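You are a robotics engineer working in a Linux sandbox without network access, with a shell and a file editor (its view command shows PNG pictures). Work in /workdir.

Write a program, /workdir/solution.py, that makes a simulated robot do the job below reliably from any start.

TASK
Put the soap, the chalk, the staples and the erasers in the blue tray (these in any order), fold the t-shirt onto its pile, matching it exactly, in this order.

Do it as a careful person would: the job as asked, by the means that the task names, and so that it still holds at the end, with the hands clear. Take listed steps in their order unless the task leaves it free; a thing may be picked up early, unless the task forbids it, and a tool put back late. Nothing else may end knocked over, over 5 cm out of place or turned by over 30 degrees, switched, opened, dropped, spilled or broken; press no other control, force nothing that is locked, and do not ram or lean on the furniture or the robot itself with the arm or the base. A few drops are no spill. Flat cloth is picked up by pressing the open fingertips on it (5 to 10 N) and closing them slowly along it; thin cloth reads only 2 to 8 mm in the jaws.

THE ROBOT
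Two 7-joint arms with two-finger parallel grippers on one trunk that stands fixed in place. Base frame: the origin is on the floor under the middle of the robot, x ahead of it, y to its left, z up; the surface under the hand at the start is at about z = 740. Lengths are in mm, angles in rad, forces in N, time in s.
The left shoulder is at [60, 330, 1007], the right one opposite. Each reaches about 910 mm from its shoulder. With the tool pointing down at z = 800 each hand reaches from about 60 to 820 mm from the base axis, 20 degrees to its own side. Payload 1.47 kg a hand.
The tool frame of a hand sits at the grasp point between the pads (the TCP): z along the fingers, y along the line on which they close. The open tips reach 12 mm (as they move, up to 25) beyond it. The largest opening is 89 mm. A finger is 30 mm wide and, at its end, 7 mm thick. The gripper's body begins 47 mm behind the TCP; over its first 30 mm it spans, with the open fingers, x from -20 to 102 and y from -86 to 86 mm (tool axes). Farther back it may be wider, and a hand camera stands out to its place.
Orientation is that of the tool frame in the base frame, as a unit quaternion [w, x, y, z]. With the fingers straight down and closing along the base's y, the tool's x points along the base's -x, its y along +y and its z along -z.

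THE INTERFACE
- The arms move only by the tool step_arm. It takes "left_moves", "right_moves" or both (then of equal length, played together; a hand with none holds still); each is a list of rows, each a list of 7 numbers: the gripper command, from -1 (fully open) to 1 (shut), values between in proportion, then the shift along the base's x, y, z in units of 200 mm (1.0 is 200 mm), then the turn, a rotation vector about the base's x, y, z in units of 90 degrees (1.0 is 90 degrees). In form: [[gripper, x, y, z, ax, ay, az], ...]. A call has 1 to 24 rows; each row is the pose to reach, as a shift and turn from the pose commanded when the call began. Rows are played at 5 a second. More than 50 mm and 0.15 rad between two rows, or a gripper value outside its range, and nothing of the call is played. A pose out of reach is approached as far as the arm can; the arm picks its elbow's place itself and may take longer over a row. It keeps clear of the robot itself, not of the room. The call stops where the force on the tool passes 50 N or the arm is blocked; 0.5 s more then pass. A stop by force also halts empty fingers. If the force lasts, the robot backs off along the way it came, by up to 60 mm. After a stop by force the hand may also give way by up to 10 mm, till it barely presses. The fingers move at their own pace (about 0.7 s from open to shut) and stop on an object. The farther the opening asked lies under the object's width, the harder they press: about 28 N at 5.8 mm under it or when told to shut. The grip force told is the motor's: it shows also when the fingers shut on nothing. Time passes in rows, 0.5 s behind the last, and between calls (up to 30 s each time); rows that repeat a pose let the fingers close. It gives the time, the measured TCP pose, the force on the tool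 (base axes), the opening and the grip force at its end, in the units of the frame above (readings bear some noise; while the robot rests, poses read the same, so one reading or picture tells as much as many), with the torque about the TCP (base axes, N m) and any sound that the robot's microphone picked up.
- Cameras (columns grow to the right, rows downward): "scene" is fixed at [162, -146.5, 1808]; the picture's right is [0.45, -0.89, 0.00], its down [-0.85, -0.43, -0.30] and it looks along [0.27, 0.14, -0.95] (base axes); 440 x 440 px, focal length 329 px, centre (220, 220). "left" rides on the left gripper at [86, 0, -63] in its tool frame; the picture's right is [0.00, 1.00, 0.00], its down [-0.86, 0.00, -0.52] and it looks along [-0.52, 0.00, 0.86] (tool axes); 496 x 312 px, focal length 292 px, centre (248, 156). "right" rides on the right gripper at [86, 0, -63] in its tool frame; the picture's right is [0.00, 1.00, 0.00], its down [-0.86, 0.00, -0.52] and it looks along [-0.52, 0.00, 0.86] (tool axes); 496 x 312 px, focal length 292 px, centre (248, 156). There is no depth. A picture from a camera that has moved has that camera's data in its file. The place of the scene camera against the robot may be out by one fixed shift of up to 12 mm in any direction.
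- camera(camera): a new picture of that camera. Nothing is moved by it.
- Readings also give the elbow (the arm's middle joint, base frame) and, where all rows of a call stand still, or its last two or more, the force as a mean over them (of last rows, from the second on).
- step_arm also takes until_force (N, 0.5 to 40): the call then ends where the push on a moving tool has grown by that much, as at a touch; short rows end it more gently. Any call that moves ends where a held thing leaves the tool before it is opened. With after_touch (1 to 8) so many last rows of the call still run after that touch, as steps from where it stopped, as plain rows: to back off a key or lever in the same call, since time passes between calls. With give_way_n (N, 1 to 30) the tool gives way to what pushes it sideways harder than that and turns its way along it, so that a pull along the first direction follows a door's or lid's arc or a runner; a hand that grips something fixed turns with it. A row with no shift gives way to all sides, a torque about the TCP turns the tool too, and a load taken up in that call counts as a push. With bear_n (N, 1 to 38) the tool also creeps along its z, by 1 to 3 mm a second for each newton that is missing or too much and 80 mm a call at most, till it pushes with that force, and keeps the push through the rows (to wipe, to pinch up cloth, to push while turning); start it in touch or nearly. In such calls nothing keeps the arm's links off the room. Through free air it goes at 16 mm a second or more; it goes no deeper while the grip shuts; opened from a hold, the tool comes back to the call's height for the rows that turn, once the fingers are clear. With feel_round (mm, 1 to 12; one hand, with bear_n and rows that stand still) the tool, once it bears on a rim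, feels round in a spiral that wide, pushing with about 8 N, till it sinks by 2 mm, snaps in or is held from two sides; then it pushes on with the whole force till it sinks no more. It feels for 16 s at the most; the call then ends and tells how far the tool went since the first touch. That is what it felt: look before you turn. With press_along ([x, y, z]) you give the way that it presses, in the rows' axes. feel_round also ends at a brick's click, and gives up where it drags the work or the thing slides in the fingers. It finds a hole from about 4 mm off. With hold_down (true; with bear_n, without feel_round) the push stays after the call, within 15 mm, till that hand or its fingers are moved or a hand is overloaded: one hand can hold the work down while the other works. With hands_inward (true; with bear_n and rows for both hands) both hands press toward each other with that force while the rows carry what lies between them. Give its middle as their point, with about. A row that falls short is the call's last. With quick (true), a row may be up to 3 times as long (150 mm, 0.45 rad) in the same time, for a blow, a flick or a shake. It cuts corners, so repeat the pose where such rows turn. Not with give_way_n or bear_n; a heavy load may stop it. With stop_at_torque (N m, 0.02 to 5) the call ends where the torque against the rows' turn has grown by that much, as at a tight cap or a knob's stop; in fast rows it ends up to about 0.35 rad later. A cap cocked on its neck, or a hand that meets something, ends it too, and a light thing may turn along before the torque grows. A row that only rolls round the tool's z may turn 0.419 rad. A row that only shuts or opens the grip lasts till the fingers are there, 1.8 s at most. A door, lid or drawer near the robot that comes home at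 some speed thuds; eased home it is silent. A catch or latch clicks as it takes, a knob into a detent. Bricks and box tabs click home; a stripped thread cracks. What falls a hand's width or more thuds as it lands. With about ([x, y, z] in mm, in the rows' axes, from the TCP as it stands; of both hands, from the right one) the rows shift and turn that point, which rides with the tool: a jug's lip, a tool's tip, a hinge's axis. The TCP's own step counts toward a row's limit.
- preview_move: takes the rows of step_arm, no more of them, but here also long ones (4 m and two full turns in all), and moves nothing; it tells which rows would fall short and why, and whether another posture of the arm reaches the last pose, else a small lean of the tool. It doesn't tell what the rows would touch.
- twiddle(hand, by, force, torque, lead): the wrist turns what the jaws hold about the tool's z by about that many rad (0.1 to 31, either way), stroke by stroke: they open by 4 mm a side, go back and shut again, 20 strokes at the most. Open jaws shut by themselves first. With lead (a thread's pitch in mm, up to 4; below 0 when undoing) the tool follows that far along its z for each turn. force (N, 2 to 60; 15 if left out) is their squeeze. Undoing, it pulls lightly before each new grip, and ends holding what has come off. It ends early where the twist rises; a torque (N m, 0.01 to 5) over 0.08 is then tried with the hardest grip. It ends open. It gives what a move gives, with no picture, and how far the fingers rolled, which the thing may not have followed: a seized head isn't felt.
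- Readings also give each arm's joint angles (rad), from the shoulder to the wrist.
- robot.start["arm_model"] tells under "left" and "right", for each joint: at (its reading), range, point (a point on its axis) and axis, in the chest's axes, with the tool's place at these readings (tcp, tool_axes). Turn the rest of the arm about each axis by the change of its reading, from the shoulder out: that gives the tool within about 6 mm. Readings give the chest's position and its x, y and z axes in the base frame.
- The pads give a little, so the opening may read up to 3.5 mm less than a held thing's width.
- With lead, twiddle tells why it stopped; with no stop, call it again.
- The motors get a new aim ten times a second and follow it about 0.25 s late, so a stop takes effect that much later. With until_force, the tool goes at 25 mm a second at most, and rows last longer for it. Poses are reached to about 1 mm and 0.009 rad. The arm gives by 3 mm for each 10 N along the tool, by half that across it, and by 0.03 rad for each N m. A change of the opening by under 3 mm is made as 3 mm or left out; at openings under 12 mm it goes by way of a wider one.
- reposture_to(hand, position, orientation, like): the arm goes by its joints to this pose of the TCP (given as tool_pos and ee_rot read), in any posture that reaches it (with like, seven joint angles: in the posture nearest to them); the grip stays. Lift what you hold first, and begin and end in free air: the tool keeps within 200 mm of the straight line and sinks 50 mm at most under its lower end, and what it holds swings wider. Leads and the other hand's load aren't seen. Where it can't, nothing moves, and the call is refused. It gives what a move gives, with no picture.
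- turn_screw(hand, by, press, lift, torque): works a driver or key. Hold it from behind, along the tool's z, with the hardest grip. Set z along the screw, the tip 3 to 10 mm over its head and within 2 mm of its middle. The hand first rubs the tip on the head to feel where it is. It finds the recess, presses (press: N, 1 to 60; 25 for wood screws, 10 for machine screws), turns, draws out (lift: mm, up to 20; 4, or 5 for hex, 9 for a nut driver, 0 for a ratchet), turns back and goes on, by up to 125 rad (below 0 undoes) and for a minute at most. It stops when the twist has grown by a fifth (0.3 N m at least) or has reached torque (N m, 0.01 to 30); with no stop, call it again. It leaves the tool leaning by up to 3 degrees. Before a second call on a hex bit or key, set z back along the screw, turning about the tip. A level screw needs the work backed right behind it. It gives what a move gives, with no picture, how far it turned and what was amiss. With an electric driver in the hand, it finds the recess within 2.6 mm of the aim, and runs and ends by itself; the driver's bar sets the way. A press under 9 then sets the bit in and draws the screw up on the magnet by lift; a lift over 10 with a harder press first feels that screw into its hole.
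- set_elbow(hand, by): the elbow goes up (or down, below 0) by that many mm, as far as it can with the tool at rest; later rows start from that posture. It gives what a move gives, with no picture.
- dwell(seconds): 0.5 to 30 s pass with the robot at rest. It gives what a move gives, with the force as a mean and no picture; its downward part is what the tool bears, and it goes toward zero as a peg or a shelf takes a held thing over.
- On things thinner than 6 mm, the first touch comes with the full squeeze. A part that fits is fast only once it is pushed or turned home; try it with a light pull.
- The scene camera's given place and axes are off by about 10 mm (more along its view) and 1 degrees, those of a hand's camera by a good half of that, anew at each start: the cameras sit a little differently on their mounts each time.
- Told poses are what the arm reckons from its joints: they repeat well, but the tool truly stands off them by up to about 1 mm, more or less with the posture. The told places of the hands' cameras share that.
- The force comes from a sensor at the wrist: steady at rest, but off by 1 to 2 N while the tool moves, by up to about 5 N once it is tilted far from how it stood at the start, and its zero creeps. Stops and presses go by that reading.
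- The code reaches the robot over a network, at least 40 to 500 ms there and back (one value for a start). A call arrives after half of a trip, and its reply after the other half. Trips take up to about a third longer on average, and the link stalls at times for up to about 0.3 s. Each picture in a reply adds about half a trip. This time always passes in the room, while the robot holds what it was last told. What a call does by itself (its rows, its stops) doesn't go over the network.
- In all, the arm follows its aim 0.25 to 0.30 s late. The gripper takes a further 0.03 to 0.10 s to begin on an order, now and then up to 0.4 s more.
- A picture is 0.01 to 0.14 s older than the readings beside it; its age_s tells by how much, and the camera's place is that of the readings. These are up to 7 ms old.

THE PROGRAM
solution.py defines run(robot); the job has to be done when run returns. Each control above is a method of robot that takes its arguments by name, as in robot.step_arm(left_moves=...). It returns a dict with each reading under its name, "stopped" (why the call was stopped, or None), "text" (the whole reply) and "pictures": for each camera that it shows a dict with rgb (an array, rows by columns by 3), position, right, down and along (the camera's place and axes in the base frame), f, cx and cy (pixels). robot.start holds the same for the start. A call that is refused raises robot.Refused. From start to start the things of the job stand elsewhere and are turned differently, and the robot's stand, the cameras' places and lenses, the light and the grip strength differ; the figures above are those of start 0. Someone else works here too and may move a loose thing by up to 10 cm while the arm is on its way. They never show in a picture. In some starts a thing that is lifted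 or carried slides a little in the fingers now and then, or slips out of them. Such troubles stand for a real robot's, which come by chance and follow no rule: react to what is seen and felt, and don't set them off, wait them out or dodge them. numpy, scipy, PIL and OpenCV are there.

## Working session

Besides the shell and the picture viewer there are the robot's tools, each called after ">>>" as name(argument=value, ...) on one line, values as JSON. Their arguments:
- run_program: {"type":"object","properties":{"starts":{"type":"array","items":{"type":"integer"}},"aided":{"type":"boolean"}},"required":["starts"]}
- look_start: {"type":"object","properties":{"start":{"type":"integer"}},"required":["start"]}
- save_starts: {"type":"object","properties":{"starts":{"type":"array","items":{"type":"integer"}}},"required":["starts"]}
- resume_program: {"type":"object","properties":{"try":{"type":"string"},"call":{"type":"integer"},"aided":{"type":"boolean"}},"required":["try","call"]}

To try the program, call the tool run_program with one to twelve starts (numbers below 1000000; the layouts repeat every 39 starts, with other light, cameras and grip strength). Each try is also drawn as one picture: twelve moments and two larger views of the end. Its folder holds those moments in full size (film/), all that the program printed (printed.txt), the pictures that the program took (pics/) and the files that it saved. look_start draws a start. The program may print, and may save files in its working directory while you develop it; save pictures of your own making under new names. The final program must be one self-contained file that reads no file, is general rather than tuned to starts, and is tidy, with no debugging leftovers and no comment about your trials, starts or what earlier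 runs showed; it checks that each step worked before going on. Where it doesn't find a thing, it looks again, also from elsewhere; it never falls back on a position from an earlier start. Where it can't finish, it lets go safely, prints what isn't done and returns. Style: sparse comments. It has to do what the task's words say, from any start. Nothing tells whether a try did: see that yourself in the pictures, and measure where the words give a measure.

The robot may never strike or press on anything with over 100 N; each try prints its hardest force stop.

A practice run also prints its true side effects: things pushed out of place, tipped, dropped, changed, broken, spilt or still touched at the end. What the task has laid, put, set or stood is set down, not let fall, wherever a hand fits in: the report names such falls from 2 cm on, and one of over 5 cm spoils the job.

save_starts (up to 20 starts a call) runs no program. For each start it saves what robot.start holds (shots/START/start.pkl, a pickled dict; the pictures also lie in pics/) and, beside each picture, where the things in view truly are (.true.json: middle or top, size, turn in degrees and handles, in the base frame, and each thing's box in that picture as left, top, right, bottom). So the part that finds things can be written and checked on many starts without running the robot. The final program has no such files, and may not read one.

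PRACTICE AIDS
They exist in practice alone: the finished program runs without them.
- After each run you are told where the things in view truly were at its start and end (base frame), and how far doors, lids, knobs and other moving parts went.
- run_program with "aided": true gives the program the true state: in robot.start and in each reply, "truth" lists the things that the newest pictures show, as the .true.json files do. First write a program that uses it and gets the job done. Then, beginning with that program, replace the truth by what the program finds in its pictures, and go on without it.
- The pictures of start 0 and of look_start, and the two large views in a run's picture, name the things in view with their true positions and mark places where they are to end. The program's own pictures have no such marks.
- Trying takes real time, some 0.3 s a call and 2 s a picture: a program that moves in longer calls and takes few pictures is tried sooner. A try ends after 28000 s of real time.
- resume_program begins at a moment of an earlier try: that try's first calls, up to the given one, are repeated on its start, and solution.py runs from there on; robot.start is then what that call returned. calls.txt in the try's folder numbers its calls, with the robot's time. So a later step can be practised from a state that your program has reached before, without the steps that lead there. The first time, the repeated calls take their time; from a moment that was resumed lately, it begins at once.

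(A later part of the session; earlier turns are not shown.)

```bash
cd /workdir; cat src/f_boxes.py; for k in 0 1 3 7; do echo "== $k"; cut -c1-260 runs/010_start$k/log.txt | tail -n +7 | grep -v "^\[.*\]    bear\|^\[.*\]    unti" ; done
```

```text
# ---------------------------------------------------------------- the boxes

CARRY_HEIGHT = TABLE + 48
FINGER_ROOM = 17.0


def in_tray(tray, box):
    return bool((abs(tray.local(box.corners())) < np.array(TRAY[:2]) / 2 + 2).all())


def free_slot(tray, box, others):
    """The nearest place in the tray where the box fits crosswise, with room for the fingers."""
    rims = [np.linspace(c[k], c[(k + 1) % 4], 12) for c in (tray.local(o.corners()) for o in others) for k in range(4)]
    taken = np.vstack(rims) if rims else np.full((1, 2), 1e4)
    half = np.array([box.size[1], box.size[0]]) / 2
    inner = np.array(TRAY[:2]) / 2 - 3
    slots = []
    for a in np.arange(-110, 111, 2.0):
        for b in (0, -12, 12, -22, 22):
            walls = inner - np.abs([a, b]) - half + [0, 10]
            room = min(walls.min(), (abs(taken - [a, b]) - half + [0, 8]).max(1).min())
            slots.append((-min(room, FINGER_ROOM), a + abs(b), a, b))
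    lack, _, a, b = min(slots)
    if -lack < 9:
        raise Failed("no room is left in the tray")
    return tray.centre + a * tray.axis + b * perp(tray.axis)


def box_grasp(hand, box, slot, tray):
    """Yaws for taking and setting down, and one tilt with which both are in reach, or None."""
    across = -SIDE[hand] * np.pi / 2
    take, put = nearest_half_turn(box.yaw, across), nearest_half_turn(tray.yaw + np.pi / 2, across)
    for tilt in np.arange(0, 0.5, 0.05):
        if all(in_reach(hand, at(xy, TABLE + 5), orient(yaw, tilt)) for xy, yaw in ((box.centre, take), (slot, put))):
            return take, put, tilt
    return None


def close_look(bench, hand, name, around):
    return find_box(TopView(bench.picture(hand), around, 220, z=TABLE + 15, step=1.0), name)


def take_box(bench, hand, name, box, slot):
    """Grips the box, following it if it is moved meanwhile. Returns it as last seen, or None."""
    arms = bench.arms
    for _ in range(5):
        grasp = box_grasp(hand, box, slot, bench.tray)
        if not grasp:
            return None
        yaw, _, tilt = grasp
        turn = orient(yaw, tilt)
        goal = at(box.centre, TABLE + 7 + 15 * np.sin(tilt))
        if not arms.go({hand: [(goal - turn.apply([0, 0, 100]), turn, 89)]}):
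            return None
        seen = close_look(bench, hand, name, box.centre)
        if not seen:
            arms.go({hand: [(at(box.centre, TABLE + 240), orient(yaw, 0.15))]})
            box = close_look(bench, hand, name, box.centre)
            if not box:
                return None
            continue
        moved, box = norm(seen.centre - box.centre) > 25 or abs(np.sin(seen.yaw - box.yaw)) > 0.3, seen
        if moved:
            continue
        turn = orient(nearest_half_turn(box.yaw, yaw), tilt)
        goal = at(box.centre, goal[2])
        arms.go({hand: [(goal - turn.apply([0, 0, box.size[2] + 8]), turn, box.size[1] + 30)]})
        if arms.go({hand: [(goal,)]}, until_force=8):
            arms.grip([hand], 0)
            if abs(arms.opening(hand) - box.size[1]) < 6:
                return box
            arms.grip([hand], max(box.size[1], arms.opening(hand)) + 20)
        arms.rise([hand], TABLE + 100)
    return None


def set_down(arms, hand, z, width):
    arms.go({hand: [(at(arms.tip(hand), z),)]}, until_force=5)
    arms.grip([hand], width + 10)
    arms.rise([hand], TABLE + 110)


def stow_box(bench, name, box, others):
    """Carries one box, low over the table, into the tray. Returns where it was left there, or None."""
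    arms, tray = bench.arms, bench.tray
    slot = free_slot(tray, box, others)
    grasps = {h: box_grasp(h, box, slot, tray) for h in HANDS}
    able = [h for h in HANDS if grasps[h]]
    if not able:
        raise Failed(f"the {name} is out of reach")
    hand = min(able, key=lambda h: grasps[h][2] + max(radius(h, box.centre), radius(h, slot)) / 1000)
    bench.park("left" if hand == "right" else "right")
    arms.go({hand: [upright(hand, at((arms.tip(hand)[:2] + box.centre) / 2, 940), grasps[hand][0] / 2)]})
    box = take_box(bench, hand, name, box, slot)
    if not box:
        arms.rise([hand], TABLE + 150)
        return None
    start, take = arms.tip(hand), arms.turn[hand]
    _, yaw, tilt = box_grasp(hand, box, slot, tray) or grasps[hand]
    z = CARRY_HEIGHT + start[2] - TABLE - 7
    corner = (start[0], min(start[1], slot[1] + 130))
    carried = arms.go({hand: [(at(start, z),), (at(corner, z),), (at(slot, z), orient(yaw, tilt))]})
    if arms.opening(hand) < box.size[1] - 8:
        arms.rise([hand], TABLE + 150)
        return None
    view = TopView(bench.picture(hand), slot, 150, z=TABLE + 4, step=1.0)
    if not carried or (view.colour("wood") & view.area_of(tray.corners(-12)[:4])).sum() > 600:
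        arms.go({hand: [(at(corner, z), take), (at(start, z),)]})
        set_down(arms, hand, start[2] - 2, box.size[1])
        return None
    set_down(arms, hand, start[2] + 1, box.size[1])
    box.centre, box.yaw = slot, yaw
    return box


def look_for_boxes(bench):
    tray = bench.tray
    row = np.array([bench.edge + 190, tray.centre[1]])
    boxes = {}
    for shift in ((0, 110), (0, 380), (-90, 60), (-90, 330), (150, 200), (0, 560)):
        view = bench.overview(bench.look_down(row + shift, 1300))
        bench.tray = find_tray(view) or bench.tray
        boxes.update({name: find_box(view, name) for name in BOXES if not boxes.get(name)})
        if all(boxes.values()):
            break
    return {name: box for name, box in boxes.items() if box}


def stow_boxes(bench):
    """Returns the names of the boxes that are not seen in the tray in the end."""
    for attempt in range(9):
        boxes = look_for_boxes(bench)
        stowed = {name: box for name, box in boxes.items() if in_tray(bench.tray, box)}
        if len(stowed) == len(boxes) or attempt == 8:
            break
        for name in sorted(set(boxes) - set(stowed), key=lambda n: -boxes[n].centre[1]):
            placed = stow_box(bench, name, boxes[name], list(stowed.values()))
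            if not placed:
                break
            stowed[name] = placed
    return [name for name in BOXES if name not in stowed]


== 0
[107|90]   STOP stopped in row 1 (right hand): the force on the tool changed by as much as was asked; the commanded pose now lies on the row's line, as far along as the tool got [] [('r', [538.0, -132.0, 751.0], [0.833, 0.492, -0.456, 2.046, 0.344, 0.674, -1.4
[109|92] staples -> [ 537.51 -132.6 ]
[130|108]   STOP stopped in row 1 (right hand): the force on the tool changed by as much as was asked; the commanded pose now lies on the row's line, as far along as the tool got [] [('r', [596.0, -131.0, 751.0], [0.712, 0.63, -0.401, 1.805, 0.337, 0.771, -1.4
[134|110] erasers -> [ 595.47 -130.67]
[138|113] missing []
[441|132] long -> [788.33 364.79]
[645|158] long -> [788.33 364.79]
[844|182] diag -> None
[1028|205] shoulders -> [ 0.99 -0.15]
[1045|215] shoulders -> None
[1195|237] long -> [788.33 364.79]
[1353|259] long -> [788.33 364.79]
[1491|281] diag -> None
[1625|303] long -> [788.33 364.79]
[1796|330] diag -> None
[1932|356] shoulders -> [ 0.99 -0.15]
[2061|386] long -> [788.33 364.79]
[2189|407] diag -> None
[2363|437] shoulders -> [ 0.99 -0.15]
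[2375|444] hemto -> None
[2498|468] long -> [788.33 364.79]
[2667|496] diag -> None
[2756|517] long -> [788.33 364.79]
[2759|520] Traceback (most recent call last):
  File "solution.py", line 1096, in run
    shirt,body=spread(bench); log(vars(body))
               ~~~~~~^^^^^^^
  File "solution.py", line 971, in spread
    lay_by_diagonal(bench, shirt, failures)
    ~~~~~~~~~~~~~~~^^^^^^^^^^^^^^^^^^^^^^^^
  File "solution.py", line 1085, in g
    r=f(*a,**k); DEV["tag"]=t; log(t,"->",r if not hasattr(r,"centre") else r.centre); return r
  File "solution.py", line 887, in lay_by_diagonal
    shirt = look_at_shirt(bench)
  File "solution.py", line 700, in look_at_shirt
    view = TopView(bench.look_down(centre, z), centre, 420)
                   ~~~~~~~~~~~~~~~^^^^^^^^^^^
  File "solution.py", line 503, in look_down
    return self.picture("left")
           ~~~~~~~~~~~~^^^^^^^^
  File "solution.py", line 478, in picture
    return remount(self.arms.picture(hand), self.mount[hand])
                   ~~~~~~~~~~~~~~~~~^^^^^^
  File "solution.py", line 1064, in picture
    if A.state["time"]>DEV.get("cap",520): raise Failed("dev cap")
                                           ^^^^^^^^^^^^^^^^^^^^^^^
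<run_path>.Failed: dev cap

== 1
[94|76] chalk -> [429.37 -48.17]
[118|96]   STOP stopped in row 1 (right hand): the force on the tool changed by as much as was asked; the commanded pose now lies on the row's line, as far along as the tool got [] [('r', [479.0, -53.0, 760.0], [0.995, 0.419, -0.419, 2.11, 0.279, 0.66, -1.079]
[121|99] staples -> [479.12 -53.1 ]
[143|115]   STOP stopped in row 1 (right hand): the force on the tool changed by as much as was asked; the commanded pose now lies on the row's line, as far along as the tool got [] [('r', [537.0, -58.0, 751.0], [0.908, 0.572, -0.424, 1.904, 0.346, 0.733, -1.1
[147|117] erasers -> [536.84 -58.82]
[153|121] missing []
[359|142] long -> [760.   437.31]
[565|165] diag -> None
[625|179] shoulders -> None
[779|203] long -> [760.   437.31]
[982|226] diag -> None
[1138|249] shoulders -> [ 0.99 -0.15]
[1324|279] long -> [760.   437.31]
[1457|300] long -> [760.   437.31]
[1627|327] diag -> None
[1632|331] shoulders -> None
[1742|351] long -> [760.   437.31]
[1886|373] diag -> None
[2010|401] shoulders -> [ 0.99 -0.15]
[2021|408] hemto -> None
[2135|428] long -> [760.   437.31]
[2251|447] long -> [760.   437.31]
[2400|469] long -> [760.   437.31]
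[2607|496] diag -> None
[2723|524] shoulders -> [ 0.99 -0.15]
[2729|529] Traceback (most recent call last):
  File "solution.py", line 1096, in run
    shirt,body=spread(bench); log(vars(body))
               ~~~~~~^^^^^^^
  File "solution.py", line 962, in spread
    shirt = look_at_shirt(bench)
  File "solution.py", line 700, in look_at_shirt
    view = TopView(bench.look_down(centre, z), centre, 420)
                   ~~~~~~~~~~~~~~~^^^^^^^^^^^
  File "solution.py", line 503, in look_down
    return self.picture("left")
           ~~~~~~~~~~~~^^^^^^^^
  File "solution.py", line 478, in picture
    return remount(self.arms.picture(hand), self.mount[hand])
                   ~~~~~~~~~~~~~~~~~^^^^^^
  File "solution.py", line 1064, in picture
    if A.state["time"]>DEV.get("cap",520): raise Failed("dev cap")
                                           ^^^^^^^^^^^^^^^^^^^^^^^
<run_path>.Failed: dev cap

== 3
[117|95]   STOP stopped in row 1 (right hand): the force on the tool changed by as much as was asked; the commanded pose now lies on the row's line, as far along as the tool got [] [('r', [601.0, -173.0, 750.0], [0.703, 0.627, -0.469, 1.836, 0.396, 0.766, -1.4
[120|97] staples -> [ 601.6  -172.58]
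[141|114]   STOP stopped in row 1 (right hand): the force on the tool changed by as much as was asked; the commanded pose now lies on the row's line, as far along as the tool got [] [('r', [660.0, -177.0, 751.0], [0.607, 0.791, -0.456, 1.552, 0.412, 0.894, -1.
[145|117] erasers -> [ 659.44 -176.89]
[150|120] missing []
[363|140] long -> [839.41 330.32]
[535|160] long -> [839.41 330.32]
[747|185] diag -> None
[1072|212] shoulders -> [ 0.99 -0.15]
[1255|241] hemaway -> [ 0.99 -0.15]
[1279|244] {'collar_error': 0.6846250119783395, 'width': np.float64(268.1991047475986), 'neck': array([487.36, 181.12]), 'up': array([-0.98,  0.21]), 'hem': array([861.15, 101.11]), 'length': 382.2534140372252, 'sun_aside': np.float64(5.199863339894144)}
[1432|266] far -> True
[1437|271]   truth [[400.0, 284.0, 751.0], [359.0, 38.0, 745.0], [703.0, -31.0, 759.0], [701.0, 359.0, 749.0]] 771.0 [599.0, -58.0, 742.0]
[1481|280] near -> False
== 7
[96|79] chalk -> [ 481.75 -184.65]
[114|94]   STOP stopped in row 1 (right hand): the force on the tool changed by as much as was asked; the commanded pose now lies on the row's line, as far along as the tool got [] [('r', [538.0, -185.0, 752.0], [0.789, 0.449, -0.501, 2.124, 0.356, 0.641, -1.5
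[117|96] staples -> [ 537.75 -185.32]
[137|110]   STOP stopped in row 1 (right hand): the force on the tool changed by as much as was asked; the commanded pose now lies on the row's line, as far along as the tool got [] [('r', [596.0, -185.0, 759.0], [0.728, 0.595, -0.511, 1.876, 0.403, 0.77, -1.5
[139|112] erasers -> [ 595.74 -186.01]
[144|116] missing []
[389|135] long -> [785.55 324.82]
[569|160] long -> [785.55 324.82]
[751|184] diag -> None
[940|209] shoulders -> [ 0.99 -0.15]
[960|222] shoulders -> None
[1093|242] long -> [785.55 324.82]
[1268|266] diag -> None
[1444|293] shoulders -> [ 0.99 -0.15]
[1454|299] hemto -> None
[1459|303] shoulders -> None
[1569|325] long -> [785.55 324.82]
[1704|347] diag -> None
[1853|369] shoulders -> [ 0.99 -0.15]
[1982|398] hemaway -> [ 0.99 -0.15]
[2124|422] shoulders -> [ 0.99 -0.15]
[2260|448] hemaway -> [ 0.99 -0.15]
[2279|453] {'collar_error': 0.9623645758489585, 'width': np.float64(284.0571873704532), 'neck': array([469.56, 146.74]), 'up': array([-0.99,  0.11]), 'hem': array([835.09, 106.78]), 'length': 367.7114685505997, 'sun_aside': np.float64(-5.433697905232639)}
[2432|475] far -> True
[2440|479]   truth [[301.0, 29.0, 744.0], [649.0, -31.0, 763.0], [655.0, 343.0, 752.0], [390.0, 354.0, 744.0]] 778.0 [545.0, -48.0, 742.0]
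[2500|490] near -> False
```

```bash
cd /workdir; for k in 9 11 14 17 18 19 23 37; do echo "== $k"; cut -c1-230 runs/010_start$k/log.txt | tail -n +7 | grep -v "^\[.*\]    bear\|^\[.*\]    unti" ; done; cat dev/vis.py
```

```text
== 9
[103|89]   STOP stopped in row 1 (left hand): the force on the tool changed by as much as was asked; the commanded pose now lies on the row's line, as far along as the tool got [] [('l', [496.0, -38.0, 751.0], [2.866, -1.33, -1.73
[106|91] staples -> [496.35 -37.27]
[132|112]   STOP stopped in row 1 (right hand): the force on the tool changed by as much as was asked; the commanded pose now lies on the row's line, as far along as the tool got [] [('r', [553.0, -37.0, 751.0], [0.932, 0.648, -0.
[135|114] erasers -> [552.35 -37.2 ]
[141|118] missing []
[451|138] long -> [760.   473.73]
[625|161] long -> [760.   473.73]
[871|188] diag -> None
[1053|213] shoulders -> [ 0.99 -0.15]
[1067|223] shoulders -> None
[1201|247] long -> [760.   473.73]
[1327|268] long -> [760.   473.73]
[1467|290] diag -> None
[1474|296] shoulders -> None
[1585|315] long -> [760.   473.73]
[1739|340] diag -> None
[1871|362] long -> [760.   473.73]
[2007|384] diag -> None
[2010|386]   STOP None ['right hand out of reach, approached as far as the arm can: row 8 (row 8: joint 7 at its end (1 is at the shoulder); short by 25.0 mm and 0.157 rad)'] [('l', [472.0, 444.0, 955.0], [1.812, 0.504, -2.21, 2.3
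[2015|391]   STOP None ['right hand out of reach, approached as far as the arm can: row 1 (row 1: joint 7 at its end (1 is at the shoulder); short by 21.0 mm and 0.0 rad)'] [('r', [605.0, -15.0, 896.0], [-0.347, 1.513, 1.894, 1.51
[2138|415] shoulders -> [ 0.99 -0.15]
[2318|445] hemaway -> [ 0.99 -0.15]
[2330|451] {'collar_error': 0.7152692122752573, 'width': np.float64(289.2857939228622), 'neck': array([406.75, 318.81]), 'up': array([-0.99,  0.13]), 'hem': array([800.38, 267.65]), 'length': 396.93527633403863, 'sun_aside': np.fl
[2466|472] far -> True
[2472|476]   truth [[320.0, 181.0, 747.0], [646.0, 95.0, 757.0], [682.0, 495.0, 762.0], [420.0, 482.0, 742.0]] 771.0 [558.0, 96.0, 742.0]
[2562|491] near -> False
== 11
[121|106]   STOP stopped in row 1 (left hand): the force on the tool changed by as much as was asked; the commanded pose now lies on the row's line, as far along as the tool got [] [('l', [455.0, -37.0, 760.0], [2.808, -1.524, -1.
[124|109] staples -> [455.12 -37.23]
[157|134]   STOP stopped in row 1 (right hand): the force on the tool changed by as much as was asked; the commanded pose now lies on the row's line, as far along as the tool got [] [('r', [513.0, -34.0, 751.0], [1.168, 0.614, -0.
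[163|138] erasers -> [513.08 -35.11]
[167|142] missing []
[393|166] long -> [760.   479.67]
[607|193] diag -> None
[723|214] shoulders -> None
[926|242] long -> [760.   479.67]
[1160|273] diag -> None
[1317|299] long -> [760.   479.67]
[1467|325] diag -> None
[1494|337]   STOP stopped in row 1 (left hand): the held thing left the tool; the commanded pose is now the measured one [] [('l', [391.0, 451.0, 744.0], [1.307, -0.445, -1.768, 2.615, -0.84, 0.611, 1.199]), ('r', [346.0, 283.0, 7
[1588|350] shoulders -> [ 0.99 -0.15]
[1722|376] hemaway -> [ 0.99 -0.15]
[1732|380] {'collar_error': 1.1734804249285211, 'width': np.float64(281.3475366875358), 'neck': array([363.99, 300.7 ]), 'up': array([-1.  ,  0.08]), 'hem': array([752.45, 269.2 ]), 'length': 389.7343314596327, 'sun_aside': np.flo
[1898|404] far -> True
[1907|411]   truth [[333.0, 179.0, 750.0], [670.0, 123.0, 752.0], [661.0, 508.0, 756.0], [437.0, 498.0, 766.0]] 772.0 [579.0, 105.0, 742.0]
[2054|433] near -> True
[2060|438]   truth [[471.0, 106.0, 752.0], [660.0, 122.0, 756.0], [677.0, 485.0, 744.0], [481.0, 522.0, 752.0]] 770.0 [569.0, 102.0, 746.0]
[2065|442]   truth [[471.0, 106.0, 752.0], [660.0, 122.0, 756.0], [677.0, 485.0, 744.0], [481.0, 522.0, 752.0]] 770.0 [569.0, 102.0, 746.0]
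[2082|453] stack -> False
[2087|457]   truth [[471.0, 106.0, 752.0], [660.0, 122.0, 756.0], [677.0, 485.0, 744.0], [481.0, 522.0, 752.0]] 770.0 [569.0, 102.0, 746.0]
[2092|462]   truth [[471.0, 106.0, 752.0], [660.0, 122.0, 756.0], [677.0, 485.0, 744.0], [481.0, 522.0, 752.0]] 770.0 [569.0, 102.0, 746.0]
[2101|471] pat [352.45 674.24 795.3 ]
[2108|479] pat [352.85 734.6  794.8 ]
[2116|486] pat [353.  615.3 795.4]
[2124|493] pat [432.85 675.1  794.7 ]
[2129|497]   truth [[471.0, 106.0, 752.0], [660.0, 122.0, 756.0], [677.0, 485.0, 744.0], [481.0, 522.0, 752.0]] 770.0 [569.0, 102.0, 746.0]
== 14
[121|97]   STOP stopped in row 1 (right hand): the force on the tool changed by as much as was asked; the commanded pose now lies on the row's line, as far along as the tool got [] [('r', [436.0, -119.0, 752.0], [1.194, 0.293, -0.
[124|99] staples -> [ 435.72 -119.8 ]
[143|114]   STOP stopped in row 1 (right hand): the force on the tool changed by as much as was asked; the commanded pose now lies on the row's line, as far along as the tool got [] [('r', [494.0, -115.0, 751.0], [0.998, 0.421, -0
[146|116] erasers -> [ 493.57 -115.68]
[150|120] missing []
[353|138] long -> [760.   385.93]
[575|162] long -> [760.   385.93]
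[744|183] diag -> None
[954|209] shoulders -> [ 0.99 -0.15]
[1118|232] shoulders -> [ 0.99 -0.15]
[1187|248] shoulders -> None
[1326|274] long -> [760.   385.93]
[1461|294] diag -> None
[1513|307] long -> None
[1663|332] long -> [760.   385.93]
[1805|356] diag -> None
[1935|377] shoulders -> [ 0.99 -0.15]
[1942|381] hemaway -> None
[2039|399] long -> [760.   385.93]
[2212|426] diag -> None
[2356|449] shoulders -> [ 0.99 -0.15]
[2486|476] shoulders -> [ 0.99 -0.15]
[2605|496] hemaway -> [ 0.99 -0.15]
[2728|521] shoulders -> [ 0.99 -0.15]
[2741|530] Traceback (most recent call last):
  File "solution.py", line 1096, in run
    shirt,body=spread(bench); log(vars(body))
               ~~~~~~^^^^^^^
  File "solution.py", line 962, in spread
    shirt = look_at_shirt(bench)
  File "solution.py", line 700, in look_at_shirt
    view = TopView(bench.look_down(centre, z), centre, 420)
                   ~~~~~~~~~~~~~~~^^^^^^^^^^^
  File "solution.py", line 503, in look_down
    return self.picture("left")
           ~~~~~~~~~~~~^^^^^^^^
  File "solution.py", line 478, in picture
    return remount(self.arms.picture(hand), self.mount[hand])
                   ~~~~~~~~~~~~~~~~~^^^^^^
  File "solution.py", line 1064, in picture
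    if A.state["time"]>DEV.get("cap",520): raise Failed("dev cap")
                                           ^^^^^^^^^^^^^^^^^^^^^^^
<run_path>.Failed: dev cap

== 17
[119|97] staples -> [ 631.12 -221.91]
[143|115] erasers -> [ 688.96 -226.23]
[149|120] missing []
[444|141] long -> [839.3  283.19]
[637|164] long -> [839.3  283.19]
[819|187] diag -> None
[1014|211] shoulders -> [ 0.99 -0.15]
[1176|238] hemaway -> [ 0.99 -0.15]
[1332|271] long -> [839.3  283.19]
[1512|296] long -> [839.3  283.19]
[1617|316] long -> [839.3  283.19]
[1755|340] diag -> None
[1898|364] long -> [839.3  283.19]
[2086|389] diag -> None
[2207|412] long -> [839.3  283.19]
[2347|433] long -> [839.3  283.19]
[2496|454] diag -> None
[2629|482] long -> [839.3  283.19]
[2781|510] diag -> None
[2793|518] shoulders -> None
[2797|521] Traceback (most recent call last):
  File "solution.py", line 1096, in run
    shirt,body=spread(bench); log(vars(body))
               ~~~~~~^^^^^^^
  File "solution.py", line 970, in spread
    shirt = look_at_shirt(bench)
  File "solution.py", line 700, in look_at_shirt
    view = TopView(bench.look_down(centre, z), centre, 420)
                   ~~~~~~~~~~~~~~~^^^^^^^^^^^
  File "solution.py", line 503, in look_down
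    return self.picture("left")
           ~~~~~~~~~~~~^^^^^^^^
  File "solution.py", line 478, in picture
    return remount(self.arms.picture(hand), self.mount[hand])
                   ~~~~~~~~~~~~~~~~~^^^^^^
  File "solution.py", line 1064, in picture
    if A.state["time"]>DEV.get("cap",520): raise Failed("dev cap")
                                           ^^^^^^^^^^^^^^^^^^^^^^^
<run_path>.Failed: dev cap

== 18
[119|90]   STOP stopped in row 1 (right hand): the force on the tool changed by as much as was asked; the commanded pose now lies on the row's line, as far along as the tool got [] [('r', [527.0, -128.0, 758.0], [0.942, 0.473, -0.
[123|92] staples -> [ 527.69 -127.92]
[143|107]   STOP stopped in row 1 (right hand): the force on the tool changed by as much as was asked; the commanded pose now lies on the row's line, as far along as the tool got [] [('r', [586.0, -129.0, 751.0], [0.826, 0.634, -0
[147|110] erasers -> [ 585.67 -129.56]
[151|113] missing []
[477|134] long -> [760.   374.13]
[626|154] long -> [760.   374.13]
[813|177] diag -> None
[994|200] shoulders -> [ 0.99 -0.15]
[1074|227] shoulders -> None
[1199|250] long -> [760.   374.13]
[1338|270] long -> [760.   374.13]
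[1445|290] long -> [760.   374.13]
[1596|313] diag -> None
[1749|337] shoulders -> [ 0.99 -0.15]
[1890|364] long -> [760.   374.13]
[2005|384] long -> [760.   374.13]
[2123|404] long -> [760.   374.13]
[2254|424] diag -> None
[2399|445] long -> [760.   374.13]
[2538|466] long -> [760.   374.13]
[2703|496] long -> [760.   374.13]
[2819|518] diag -> None
[2829|527] Traceback (most recent call last):
  File "solution.py", line 1096, in run
    shirt,body=spread(bench); log(vars(body))
               ~~~~~~^^^^^^^
  File "solution.py", line 956, in spread
    shirt = look_at_shirt(bench)
  File "solution.py", line 700, in look_at_shirt
    view = TopView(bench.look_down(centre, z), centre, 420)
                   ~~~~~~~~~~~~~~~^^^^^^^^^^^
  File "solution.py", line 503, in look_down
    return self.picture("left")
           ~~~~~~~~~~~~^^^^^^^^
  File "solution.py", line 478, in picture
    return remount(self.arms.picture(hand), self.mount[hand])
                   ~~~~~~~~~~~~~~~~~^^^^^^
  File "solution.py", line 1064, in picture
    if A.state["time"]>DEV.get("cap",520): raise Failed("dev cap")
                                           ^^^^^^^^^^^^^^^^^^^^^^^
<run_path>.Failed: dev cap

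== 19
[108|91]   STOP None ['left hand out of reach, approached as far as the arm can: row 9 (row 9: joint 1 at its end (1 is at the shoulder); short by 8.0 mm and 0.0 rad)'] [('l', [552.0, -76.0, 788.0], [3.063, -1.468, -1.555, 1.347, 
[118|97]   STOP stopped in row 1 (left hand): the force on the tool changed by as much as was asked; the commanded pose now lies on the row's line, as far along as the tool got [] [('l', [449.0, 191.0, 746.0], [2.056, -1.555, -1.5
[121|100] staples -> None
[145|117]   STOP None ['left hand out of reach, approached as far as the arm can: row 9 (row 9: joint 1 at its end (1 is at the shoulder); short by 7.0 mm and 0.0 rad)'] [('l', [546.0, -79.0, 788.0], [3.061, -1.456, -1.569, 1.361,
[154|123]   STOP stopped in row 1 (left hand): the force on the tool changed by as much as was asked; the commanded pose now lies on the row's line, as far along as the tool got [] [('l', [448.0, 191.0, 747.0], [2.061, -1.539, -1.
[158|126] staples -> None
[179|143]   STOP None ['left hand out of reach, approached as far as the arm can: row 9 (row 9: joint 1 at its end (1 is at the shoulder); short by 7.0 mm and 0.0 rad)'] [('l', [547.0, -78.0, 789.0], [3.061, -1.449, -1.574, 1.363,
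[188|149]   STOP stopped in row 1 (left hand): the force on the tool changed by as much as was asked; the commanded pose now lies on the row's line, as far along as the tool got [] [('l', [446.0, 191.0, 747.0], [2.047, -1.506, -1.
[191|152] staples -> None
[229|175]   STOP stopped in row 1 (left hand): the force on the tool changed by as much as was asked; the commanded pose now lies on the row's line, as far along as the tool got [] [('l', [550.0, -83.0, 762.0], [0.483, 0.81, 0.297
[232|178] staples -> [549.29 -83.5 ]
[274|210]   STOP stopped in row 1 (right hand): the force on the tool changed by as much as was asked; the commanded pose now lies on the row's line, as far along as the tool got [] [('r', [608.0, -80.0, 752.0], [0.864, 0.759, -0.
[278|212] erasers -> [607.17 -79.77]
[285|216] missing []
[554|242] long -> [837.45 420.55]
[711|264] long -> [837.45 420.55]
[964|293] diag -> None
[1133|321] shoulders -> [ 0.99 -0.15]
[1274|346] hemaway -> [ 0.99 -0.15]
[1283|351] {'collar_error': 1.1426639068248758, 'width': np.float64(277.79713061992953), 'neck': array([418.55, 283.93]), 'up': array([-0.99,  0.15]), 'hem': array([830.32, 222.39]), 'length': 416.34598082403016, 'sun_aside': np.f
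[1343|362] far -> False
== 23
[120|93]   STOP stopped in row 1 (right hand): the force on the tool changed by as much as was asked; the commanded pose now lies on the row's line, as far along as the tool got [] [('r', [570.0, -136.0, 755.0], [0.761, 0.56, -0.4
[123|96] staples -> [ 570.11 -136.66]
[144|113]   STOP stopped in row 1 (right hand): the force on the tool changed by as much as was asked; the commanded pose now lies on the row's line, as far along as the tool got [] [('r', [627.0, -137.0, 754.0], [0.679, 0.717, -0
[147|116] erasers -> [ 628.11 -137.16]
[152|120] missing []
[467|141] long -> [788.06 363.2 ]
[618|162] long -> [788.06 363.2 ]
[765|183] diag -> None
[968|208] shoulders -> [ 0.99 -0.15]
[988|218] shoulders -> None
[1134|243] long -> [788.06 363.2 ]
[1299|264] long -> [788.06 363.2 ]
[1461|287] diag -> None
[1607|314] shoulders -> [ 0.99 -0.15]
[1746|343] hemaway -> [ 0.99 -0.15]
[1757|349] {'collar_error': 0.4712518898168752, 'width': np.float64(292.2145223388835), 'neck': array([463.1 , 225.13]), 'up': array([-0.98,  0.2 ]), 'hem': array([855.95, 146.66]), 'length': 400.60993571260644, 'sun_aside': np.fl
[1914|370] far -> True
[1919|374]   truth [[371.0, 356.0, 753.0], [313.0, 47.0, 741.0], [643.0, -17.0, 754.0], [670.0, 371.0, 753.0]] 774.0 [552.0, -40.0, 742.0]
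[2059|389] near -> True
[2064|392]   truth [[466.0, 375.0, 750.0], [485.0, -50.0, 755.0], [656.0, 6.0, 752.0], [651.0, 377.0, 748.0]] 772.0 [542.0, -42.0, 742.0]
[2069|396]   truth [[466.0, 375.0, 750.0], [485.0, -50.0, 755.0], [656.0, 6.0, 752.0], [651.0, 377.0, 748.0]] 772.0 [542.0, -42.0, 742.0]
[2249|419] stack -> True
[2254|422]   truth [[444.0, 650.0, 802.0], [437.0, 454.0, 806.0], [651.0, 480.0, 804.0], [585.0, 661.0, 796.0]] 837.0 [644.0, 536.0, 791.0]
[2259|426]   truth [[444.0, 650.0, 802.0], [437.0, 454.0, 806.0], [651.0, 480.0, 804.0], [585.0, 661.0, 796.0]] 837.0 [644.0, 536.0, 791.0]
[2290|434]   STOP stopped in row 2 (left hand): the force on the tool changed by as much as was asked; the commanded pose now lies on the row's line, as far along as the tool got [] [('l', [445.0, 545.0, 797.0], [-0.817, 0.15, 0.3
[2290|434] pat [445.2  544.75 796.6 ]
[2327|441] pat [440.35 605.6  795.1 ]
[2368|448]   STOP stopped in row 2 (left hand): the force on the tool changed by as much as was asked; the commanded pose now lies on the row's line, as far along as the tool got [] [('l', [453.0, 486.0, 801.0], [-0.691, 0.084, 0.
[2368|448] pat [453.44 485.6  800.8 ]
[2416|455]   STOP stopped in row 2 (left hand): the force on the tool changed by as much as was asked; the commanded pose now lies on the row's line, as far along as the tool got [] [('l', [525.0, 554.0, 800.0], [-0.67, 0.351, 0.2
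[2416|455] pat [524.65 553.55 800.3 ]
[2434|459]   truth [[438.0, 649.0, 801.0], [434.0, 453.0, 799.0], [663.0, 492.0, 809.0], [585.0, 661.0, 795.0]] 834.0 [645.0, 536.0, 791.0]
== 37
[147|120]   STOP stopped in row 1 (right hand): the force on the tool changed by as much as was asked; the commanded pose now lies on the row's line, as far along as the tool got [] [('r', [440.0, -221.0, 752.0], [0.974, 0.182, -0
[150|123] staples -> [ 440.33 -221.72]
[174|140]   STOP stopped in row 1 (right hand): the force on the tool changed by as much as was asked; the commanded pose now lies on the row's line, as far along as the tool got [] [('r', [499.0, -219.0, 752.0], [0.815, 0.332, -0
[176|143] erasers -> [ 498.26 -219.  ]
[183|147] missing []
[404|167] long -> [760.   280.01]
[603|189] long -> [760.   280.01]
[787|210] long -> [760.   280.01]
[1047|235] diag -> None
[1260|259] shoulders -> [ 0.99 -0.15]
[1450|286] shoulders -> [ 0.99 -0.15]
[1600|314] shoulders -> [ 0.99 -0.15]
[1749|342] shoulders -> [ 0.99 -0.15]
[1889|366] hemaway -> [ 0.99 -0.15]
[1896|369] {'collar_error': 0.7399558323590976, 'width': np.float64(293.2636200621674), 'neck': array([355.92, 161.95]), 'up': array([-0.99,  0.17]), 'hem': array([742.94,  95.52]), 'length': 392.6842900565537, 'sun_aside': np.flo
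[2014|390] far -> True
[2019|393]   truth [[376.0, 222.0, 751.0], [343.0, -30.0, 749.0], [646.0, -94.0, 757.0], [654.0, 303.0, 742.0]] 774.0 [560.0, -114.0, 742.0]
[2166|409] near -> True
[2172|413]   truth [[460.0, 282.0, 761.0], [468.0, -107.0, 761.0], [641.0, -89.0, 757.0], [638.0, 308.0, 742.0]] 777.0 [557.0, -109.0, 746.0]
[2177|417]   truth [[460.0, 282.0, 761.0], [468.0, -107.0, 761.0], [641.0, -89.0, 757.0], [638.0, 308.0, 742.0]] 777.0 [557.0, -109.0, 746.0]
[2383|439] stack -> True
[2389|442]   truth [[323.0, 405.0, 809.0], [502.0, 340.0, 781.0], [524.0, 519.0, 782.0], [350.0, 544.0, 798.0]] 840.0 [519.0, 447.0, 780.0]
[2394|446]   truth [[323.0, 405.0, 809.0], [502.0, 340.0, 781.0], [524.0, 519.0, 782.0], [350.0, 544.0, 798.0]] 840.0 [519.0, 447.0, 780.0]
[2427|454]   STOP stopped in row 2 (left hand): the force on the tool changed by as much as was asked; the commanded pose now lies on the row's line, as far along as the tool got [] [('l', [330.0, 466.0, 801.0], [0.436, -0.496, -0
[2427|454] pat [330.35 466.2  800.6 ]
[2461|460] pat [332.55 524.35 794.9 ]
[2496|467] pat [328.6  405.25 794.7 ]
[2540|474]   STOP stopped in row 2 (left hand): the force on the tool changed by as much as was asked; the commanded pose now lies on the row's line, as far along as the tool got [] [('l', [411.0, 461.0, 802.0], [0.728, -0.14, -1.
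[2540|474] pat [411.2 461.1 802.5]
[2560|478]   truth [[317.0, 403.0, 799.0], [504.0, 341.0, 778.0], [524.0, 523.0, 791.0], [349.0, 545.0, 796.0]] 833.0 [520.0, 447.0, 779.0]
import numpy as np, cv2, pickle
def project(p,P):
    d=np.asarray(P,float)-p["position"]; z=d@p["along"]
    return np.stack([p["cx"]+p["f"]*(d@p["right"])/z,p["cy"]+p["f"]*(d@p["down"])/z],-1)
def ortho(p,c,half=300,z=745,mm=1.0):
    n=int(2*half/mm); i=(np.arange(n)+.5)*mm-half
    X,Y=np.meshgrid(c[0]-i,c[1]-i,indexing="ij")
    uv=project(p,np.stack([X,Y,np.full_like(X,z)],-1)).astype(np.float32)-0.5
    return cv2.remap(p["rgb"],uv[...,0],uv[...,1],cv2.INTER_CUBIC)
def load(f): return pickle.load(open(f,"rb"))
def tshirt(d):
    for x in d["truth"] or []:
        if x["name"]=="teal t-shirt": return x
if __name__=="__main__":
    import sys
    out,mm,cols=sys.argv[1],float(sys.argv[2]),int(sys.argv[3]); ims=[]
    for f in sys.argv[4:]:
        d=load(f); p=d["pic"]; c=p["position"]+p["along"]*(745-p["position"][2])/p["along"][2]
        im=ortho(p,c,mm=mm)[:,:,::-1].copy(); S=tshirt(d)
        if S:
            for k,q in enumerate(S["own_corners"]+[S["neck"]]):
                u=(int((c[1]-q[1]+300)/mm),int((c[0]-q[0]+300)/mm)); cv2.circle(im,u,3,(0,0,255),-1); cv2.putText(im,"0123N"[k],(u[0]+4,u[1]),0,.5,(0,255,255),1)
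        cv2.putText(im,f.split("start")[-1][:-4]+" %d,%d"%(c[0],c[1]),(3,14),0,.45,(255,255,255),1); ims.append(im)
    ims+=[np.zeros_like(ims[0])]*(-len(ims)%cols)
    cv2.imwrite(out,np.vstack([np.hstack(ims[i:i+cols]) for i in range(0,len(ims),cols)]))
```

```bash
cd /workdir; sh_() { for k in "$@"; do ls runs/010_start$k/s*_left_{long,diag,shoulders,hemaway,hemto,far,near,stack}.pkl 2>/dev/null | sort; done; }; python3 dev/vis.py v/a.png 2.4 8 $(sh_ 0 1); python3 dev/vis.py v/b.png 2.4 8 $(sh_ 14 17)
```

```text
(no output)
```

View /workdir/v/a.png

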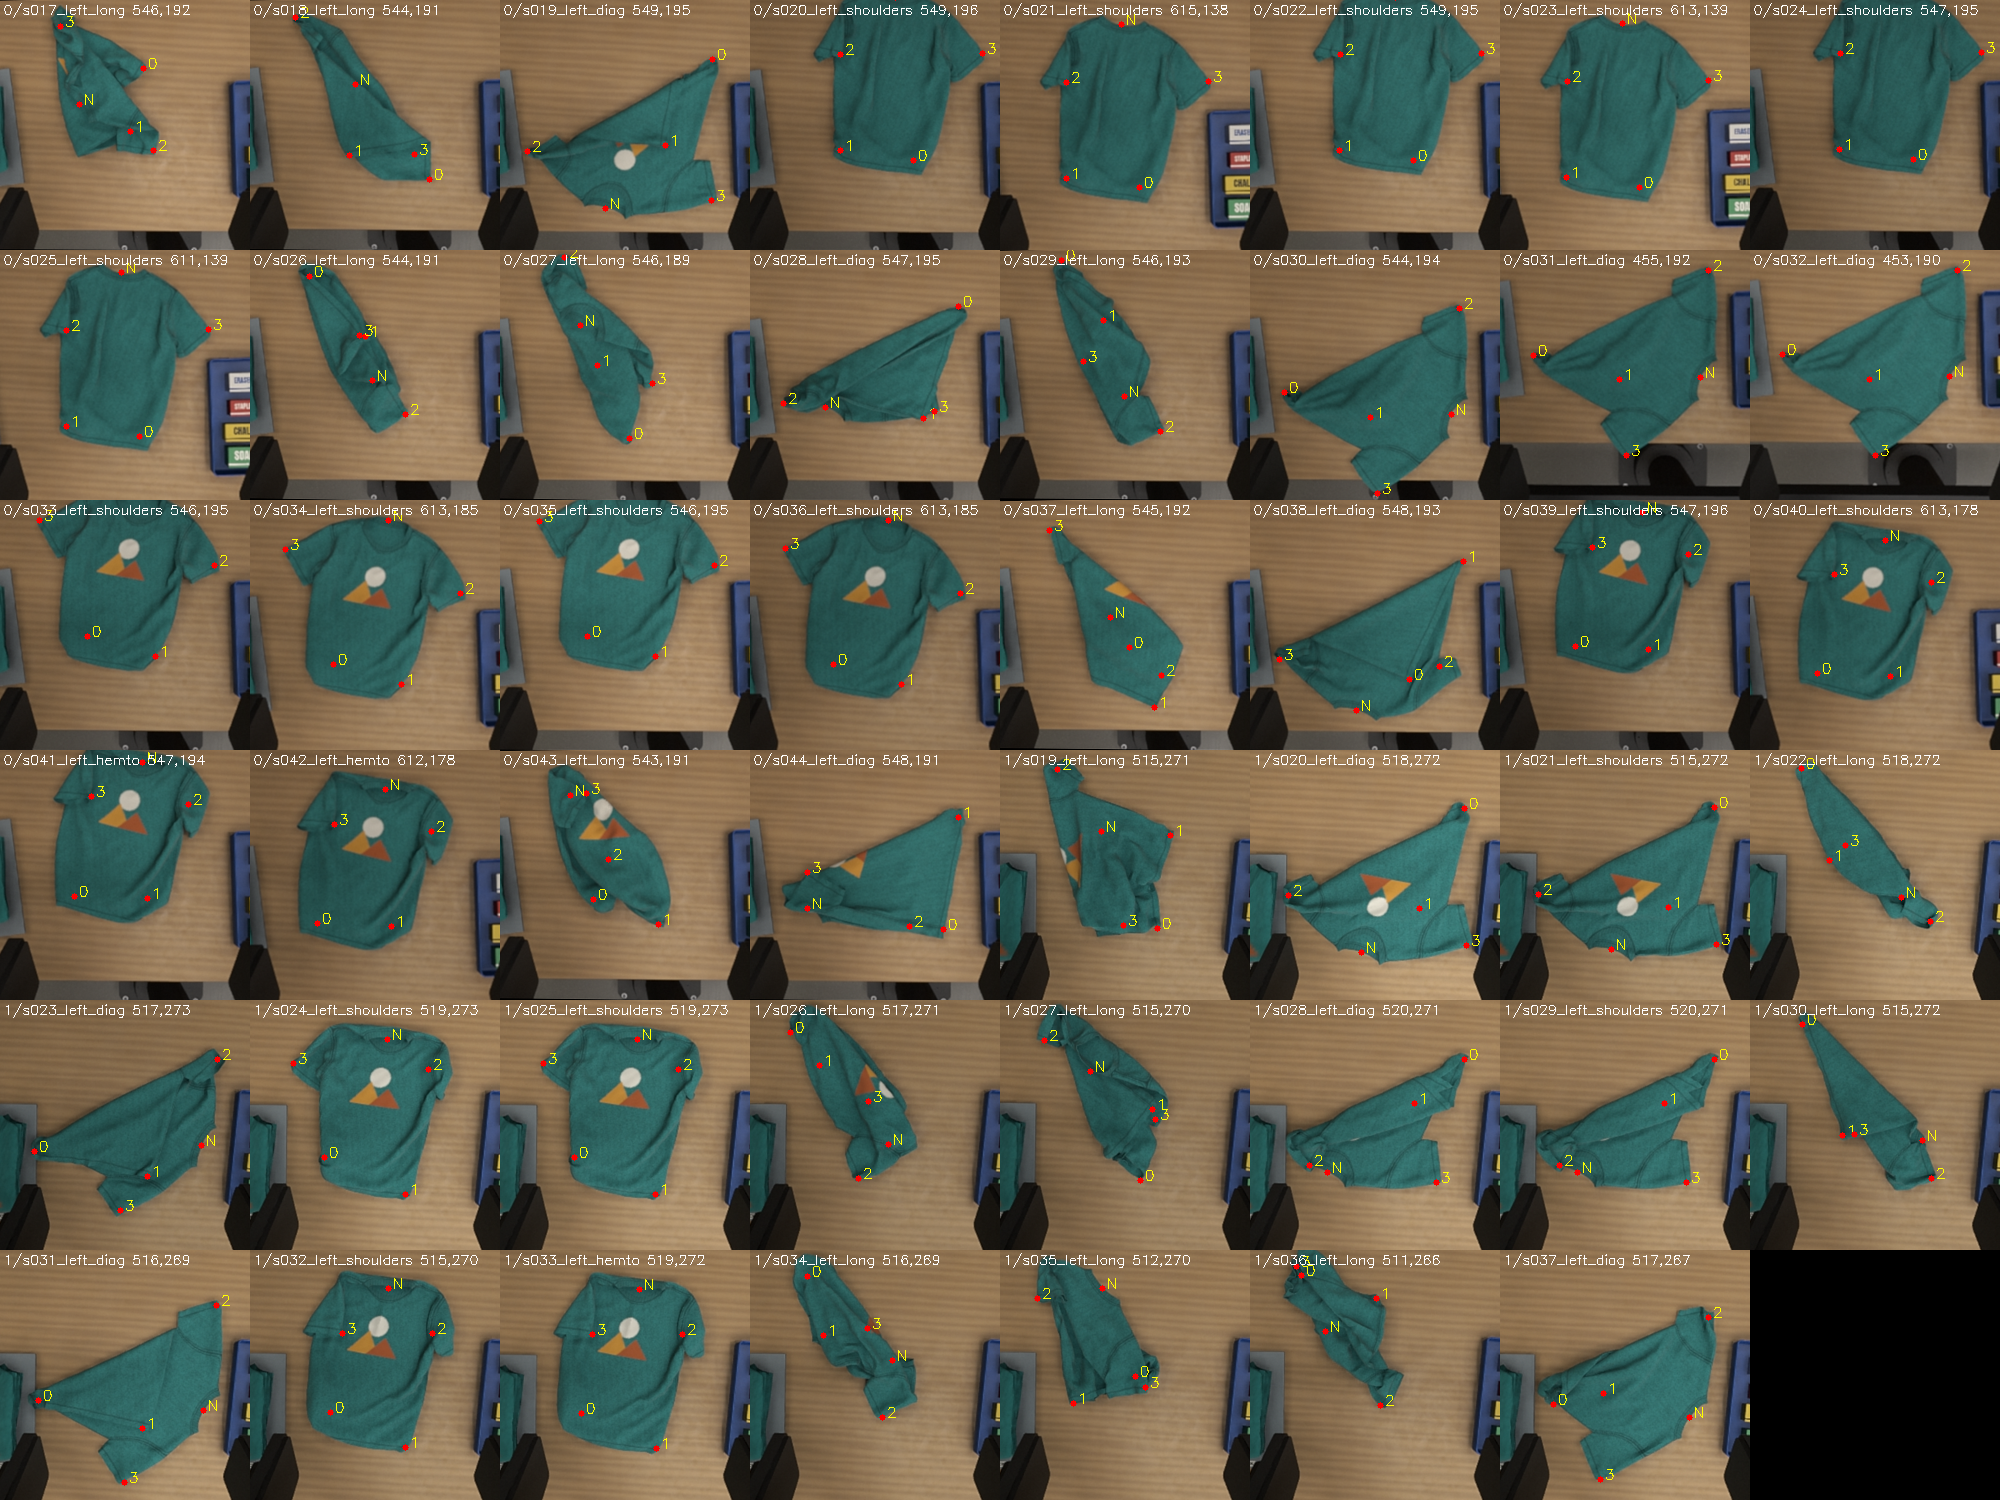

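View /workdir/v/b.png

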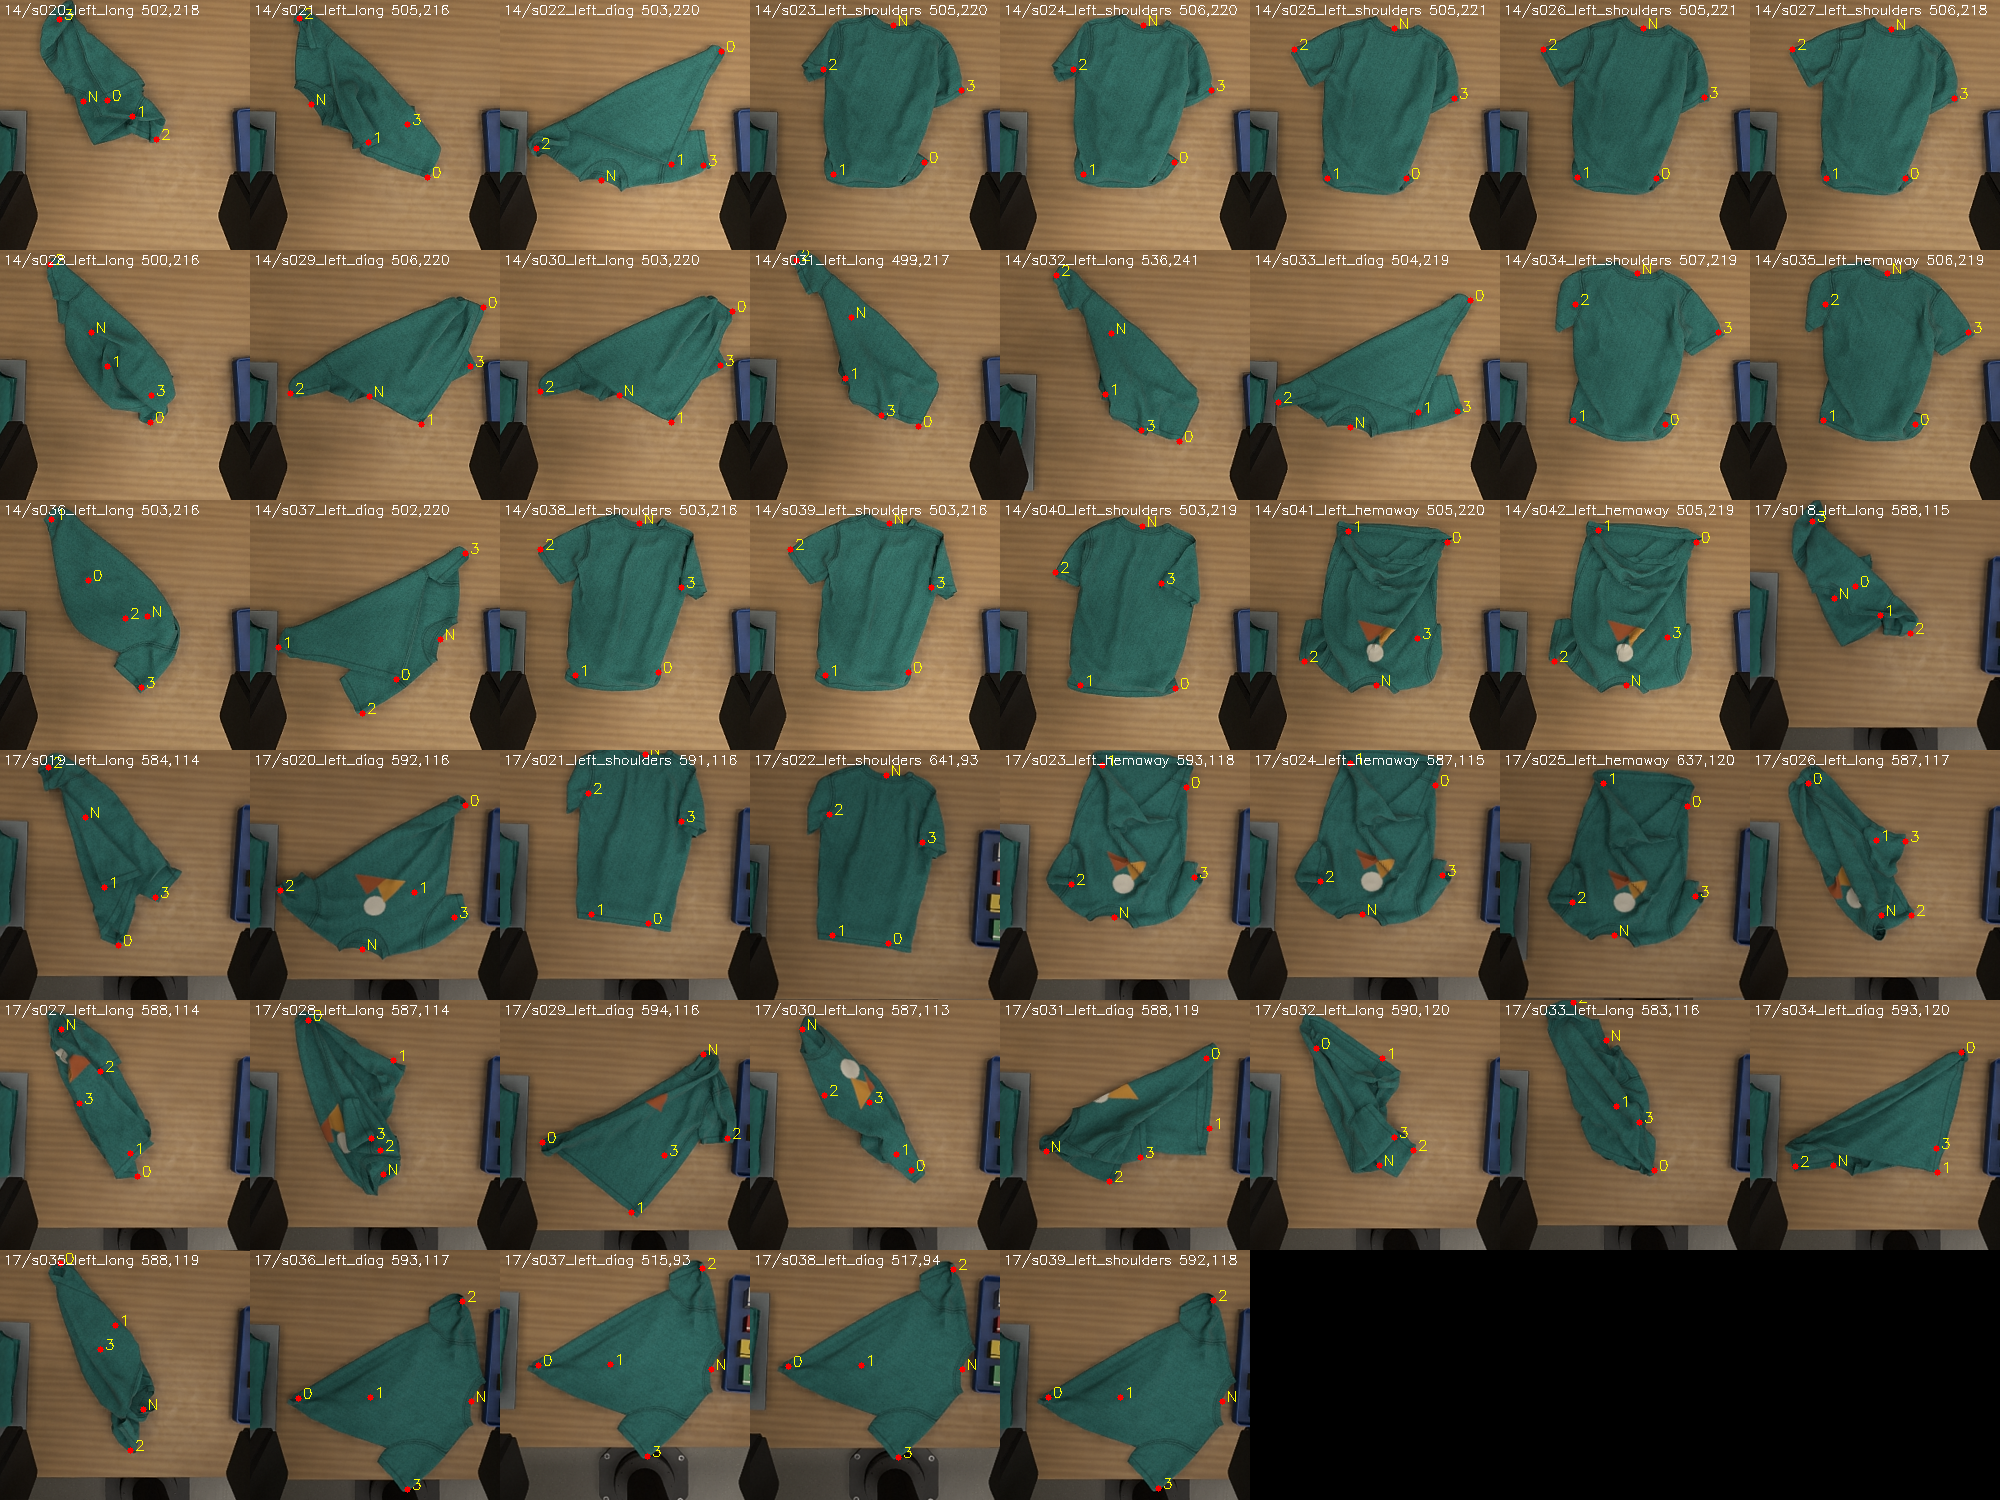

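```bash
cd /workdir; sh_() { for k in "$@"; do ls runs/010_start$k/s*_left_{hemaway,hemto,far,near,stack}.pkl 2>/dev/null | sort; done; }; python3 dev/vis.py v/c.png 1.8 6 $(sh_ 3 7 9 11 19 23 37); python3 -c "
import cv2; print(cv2.imread('v/c.png').shape)"
```

```text
(1998, 1998, 3)
```

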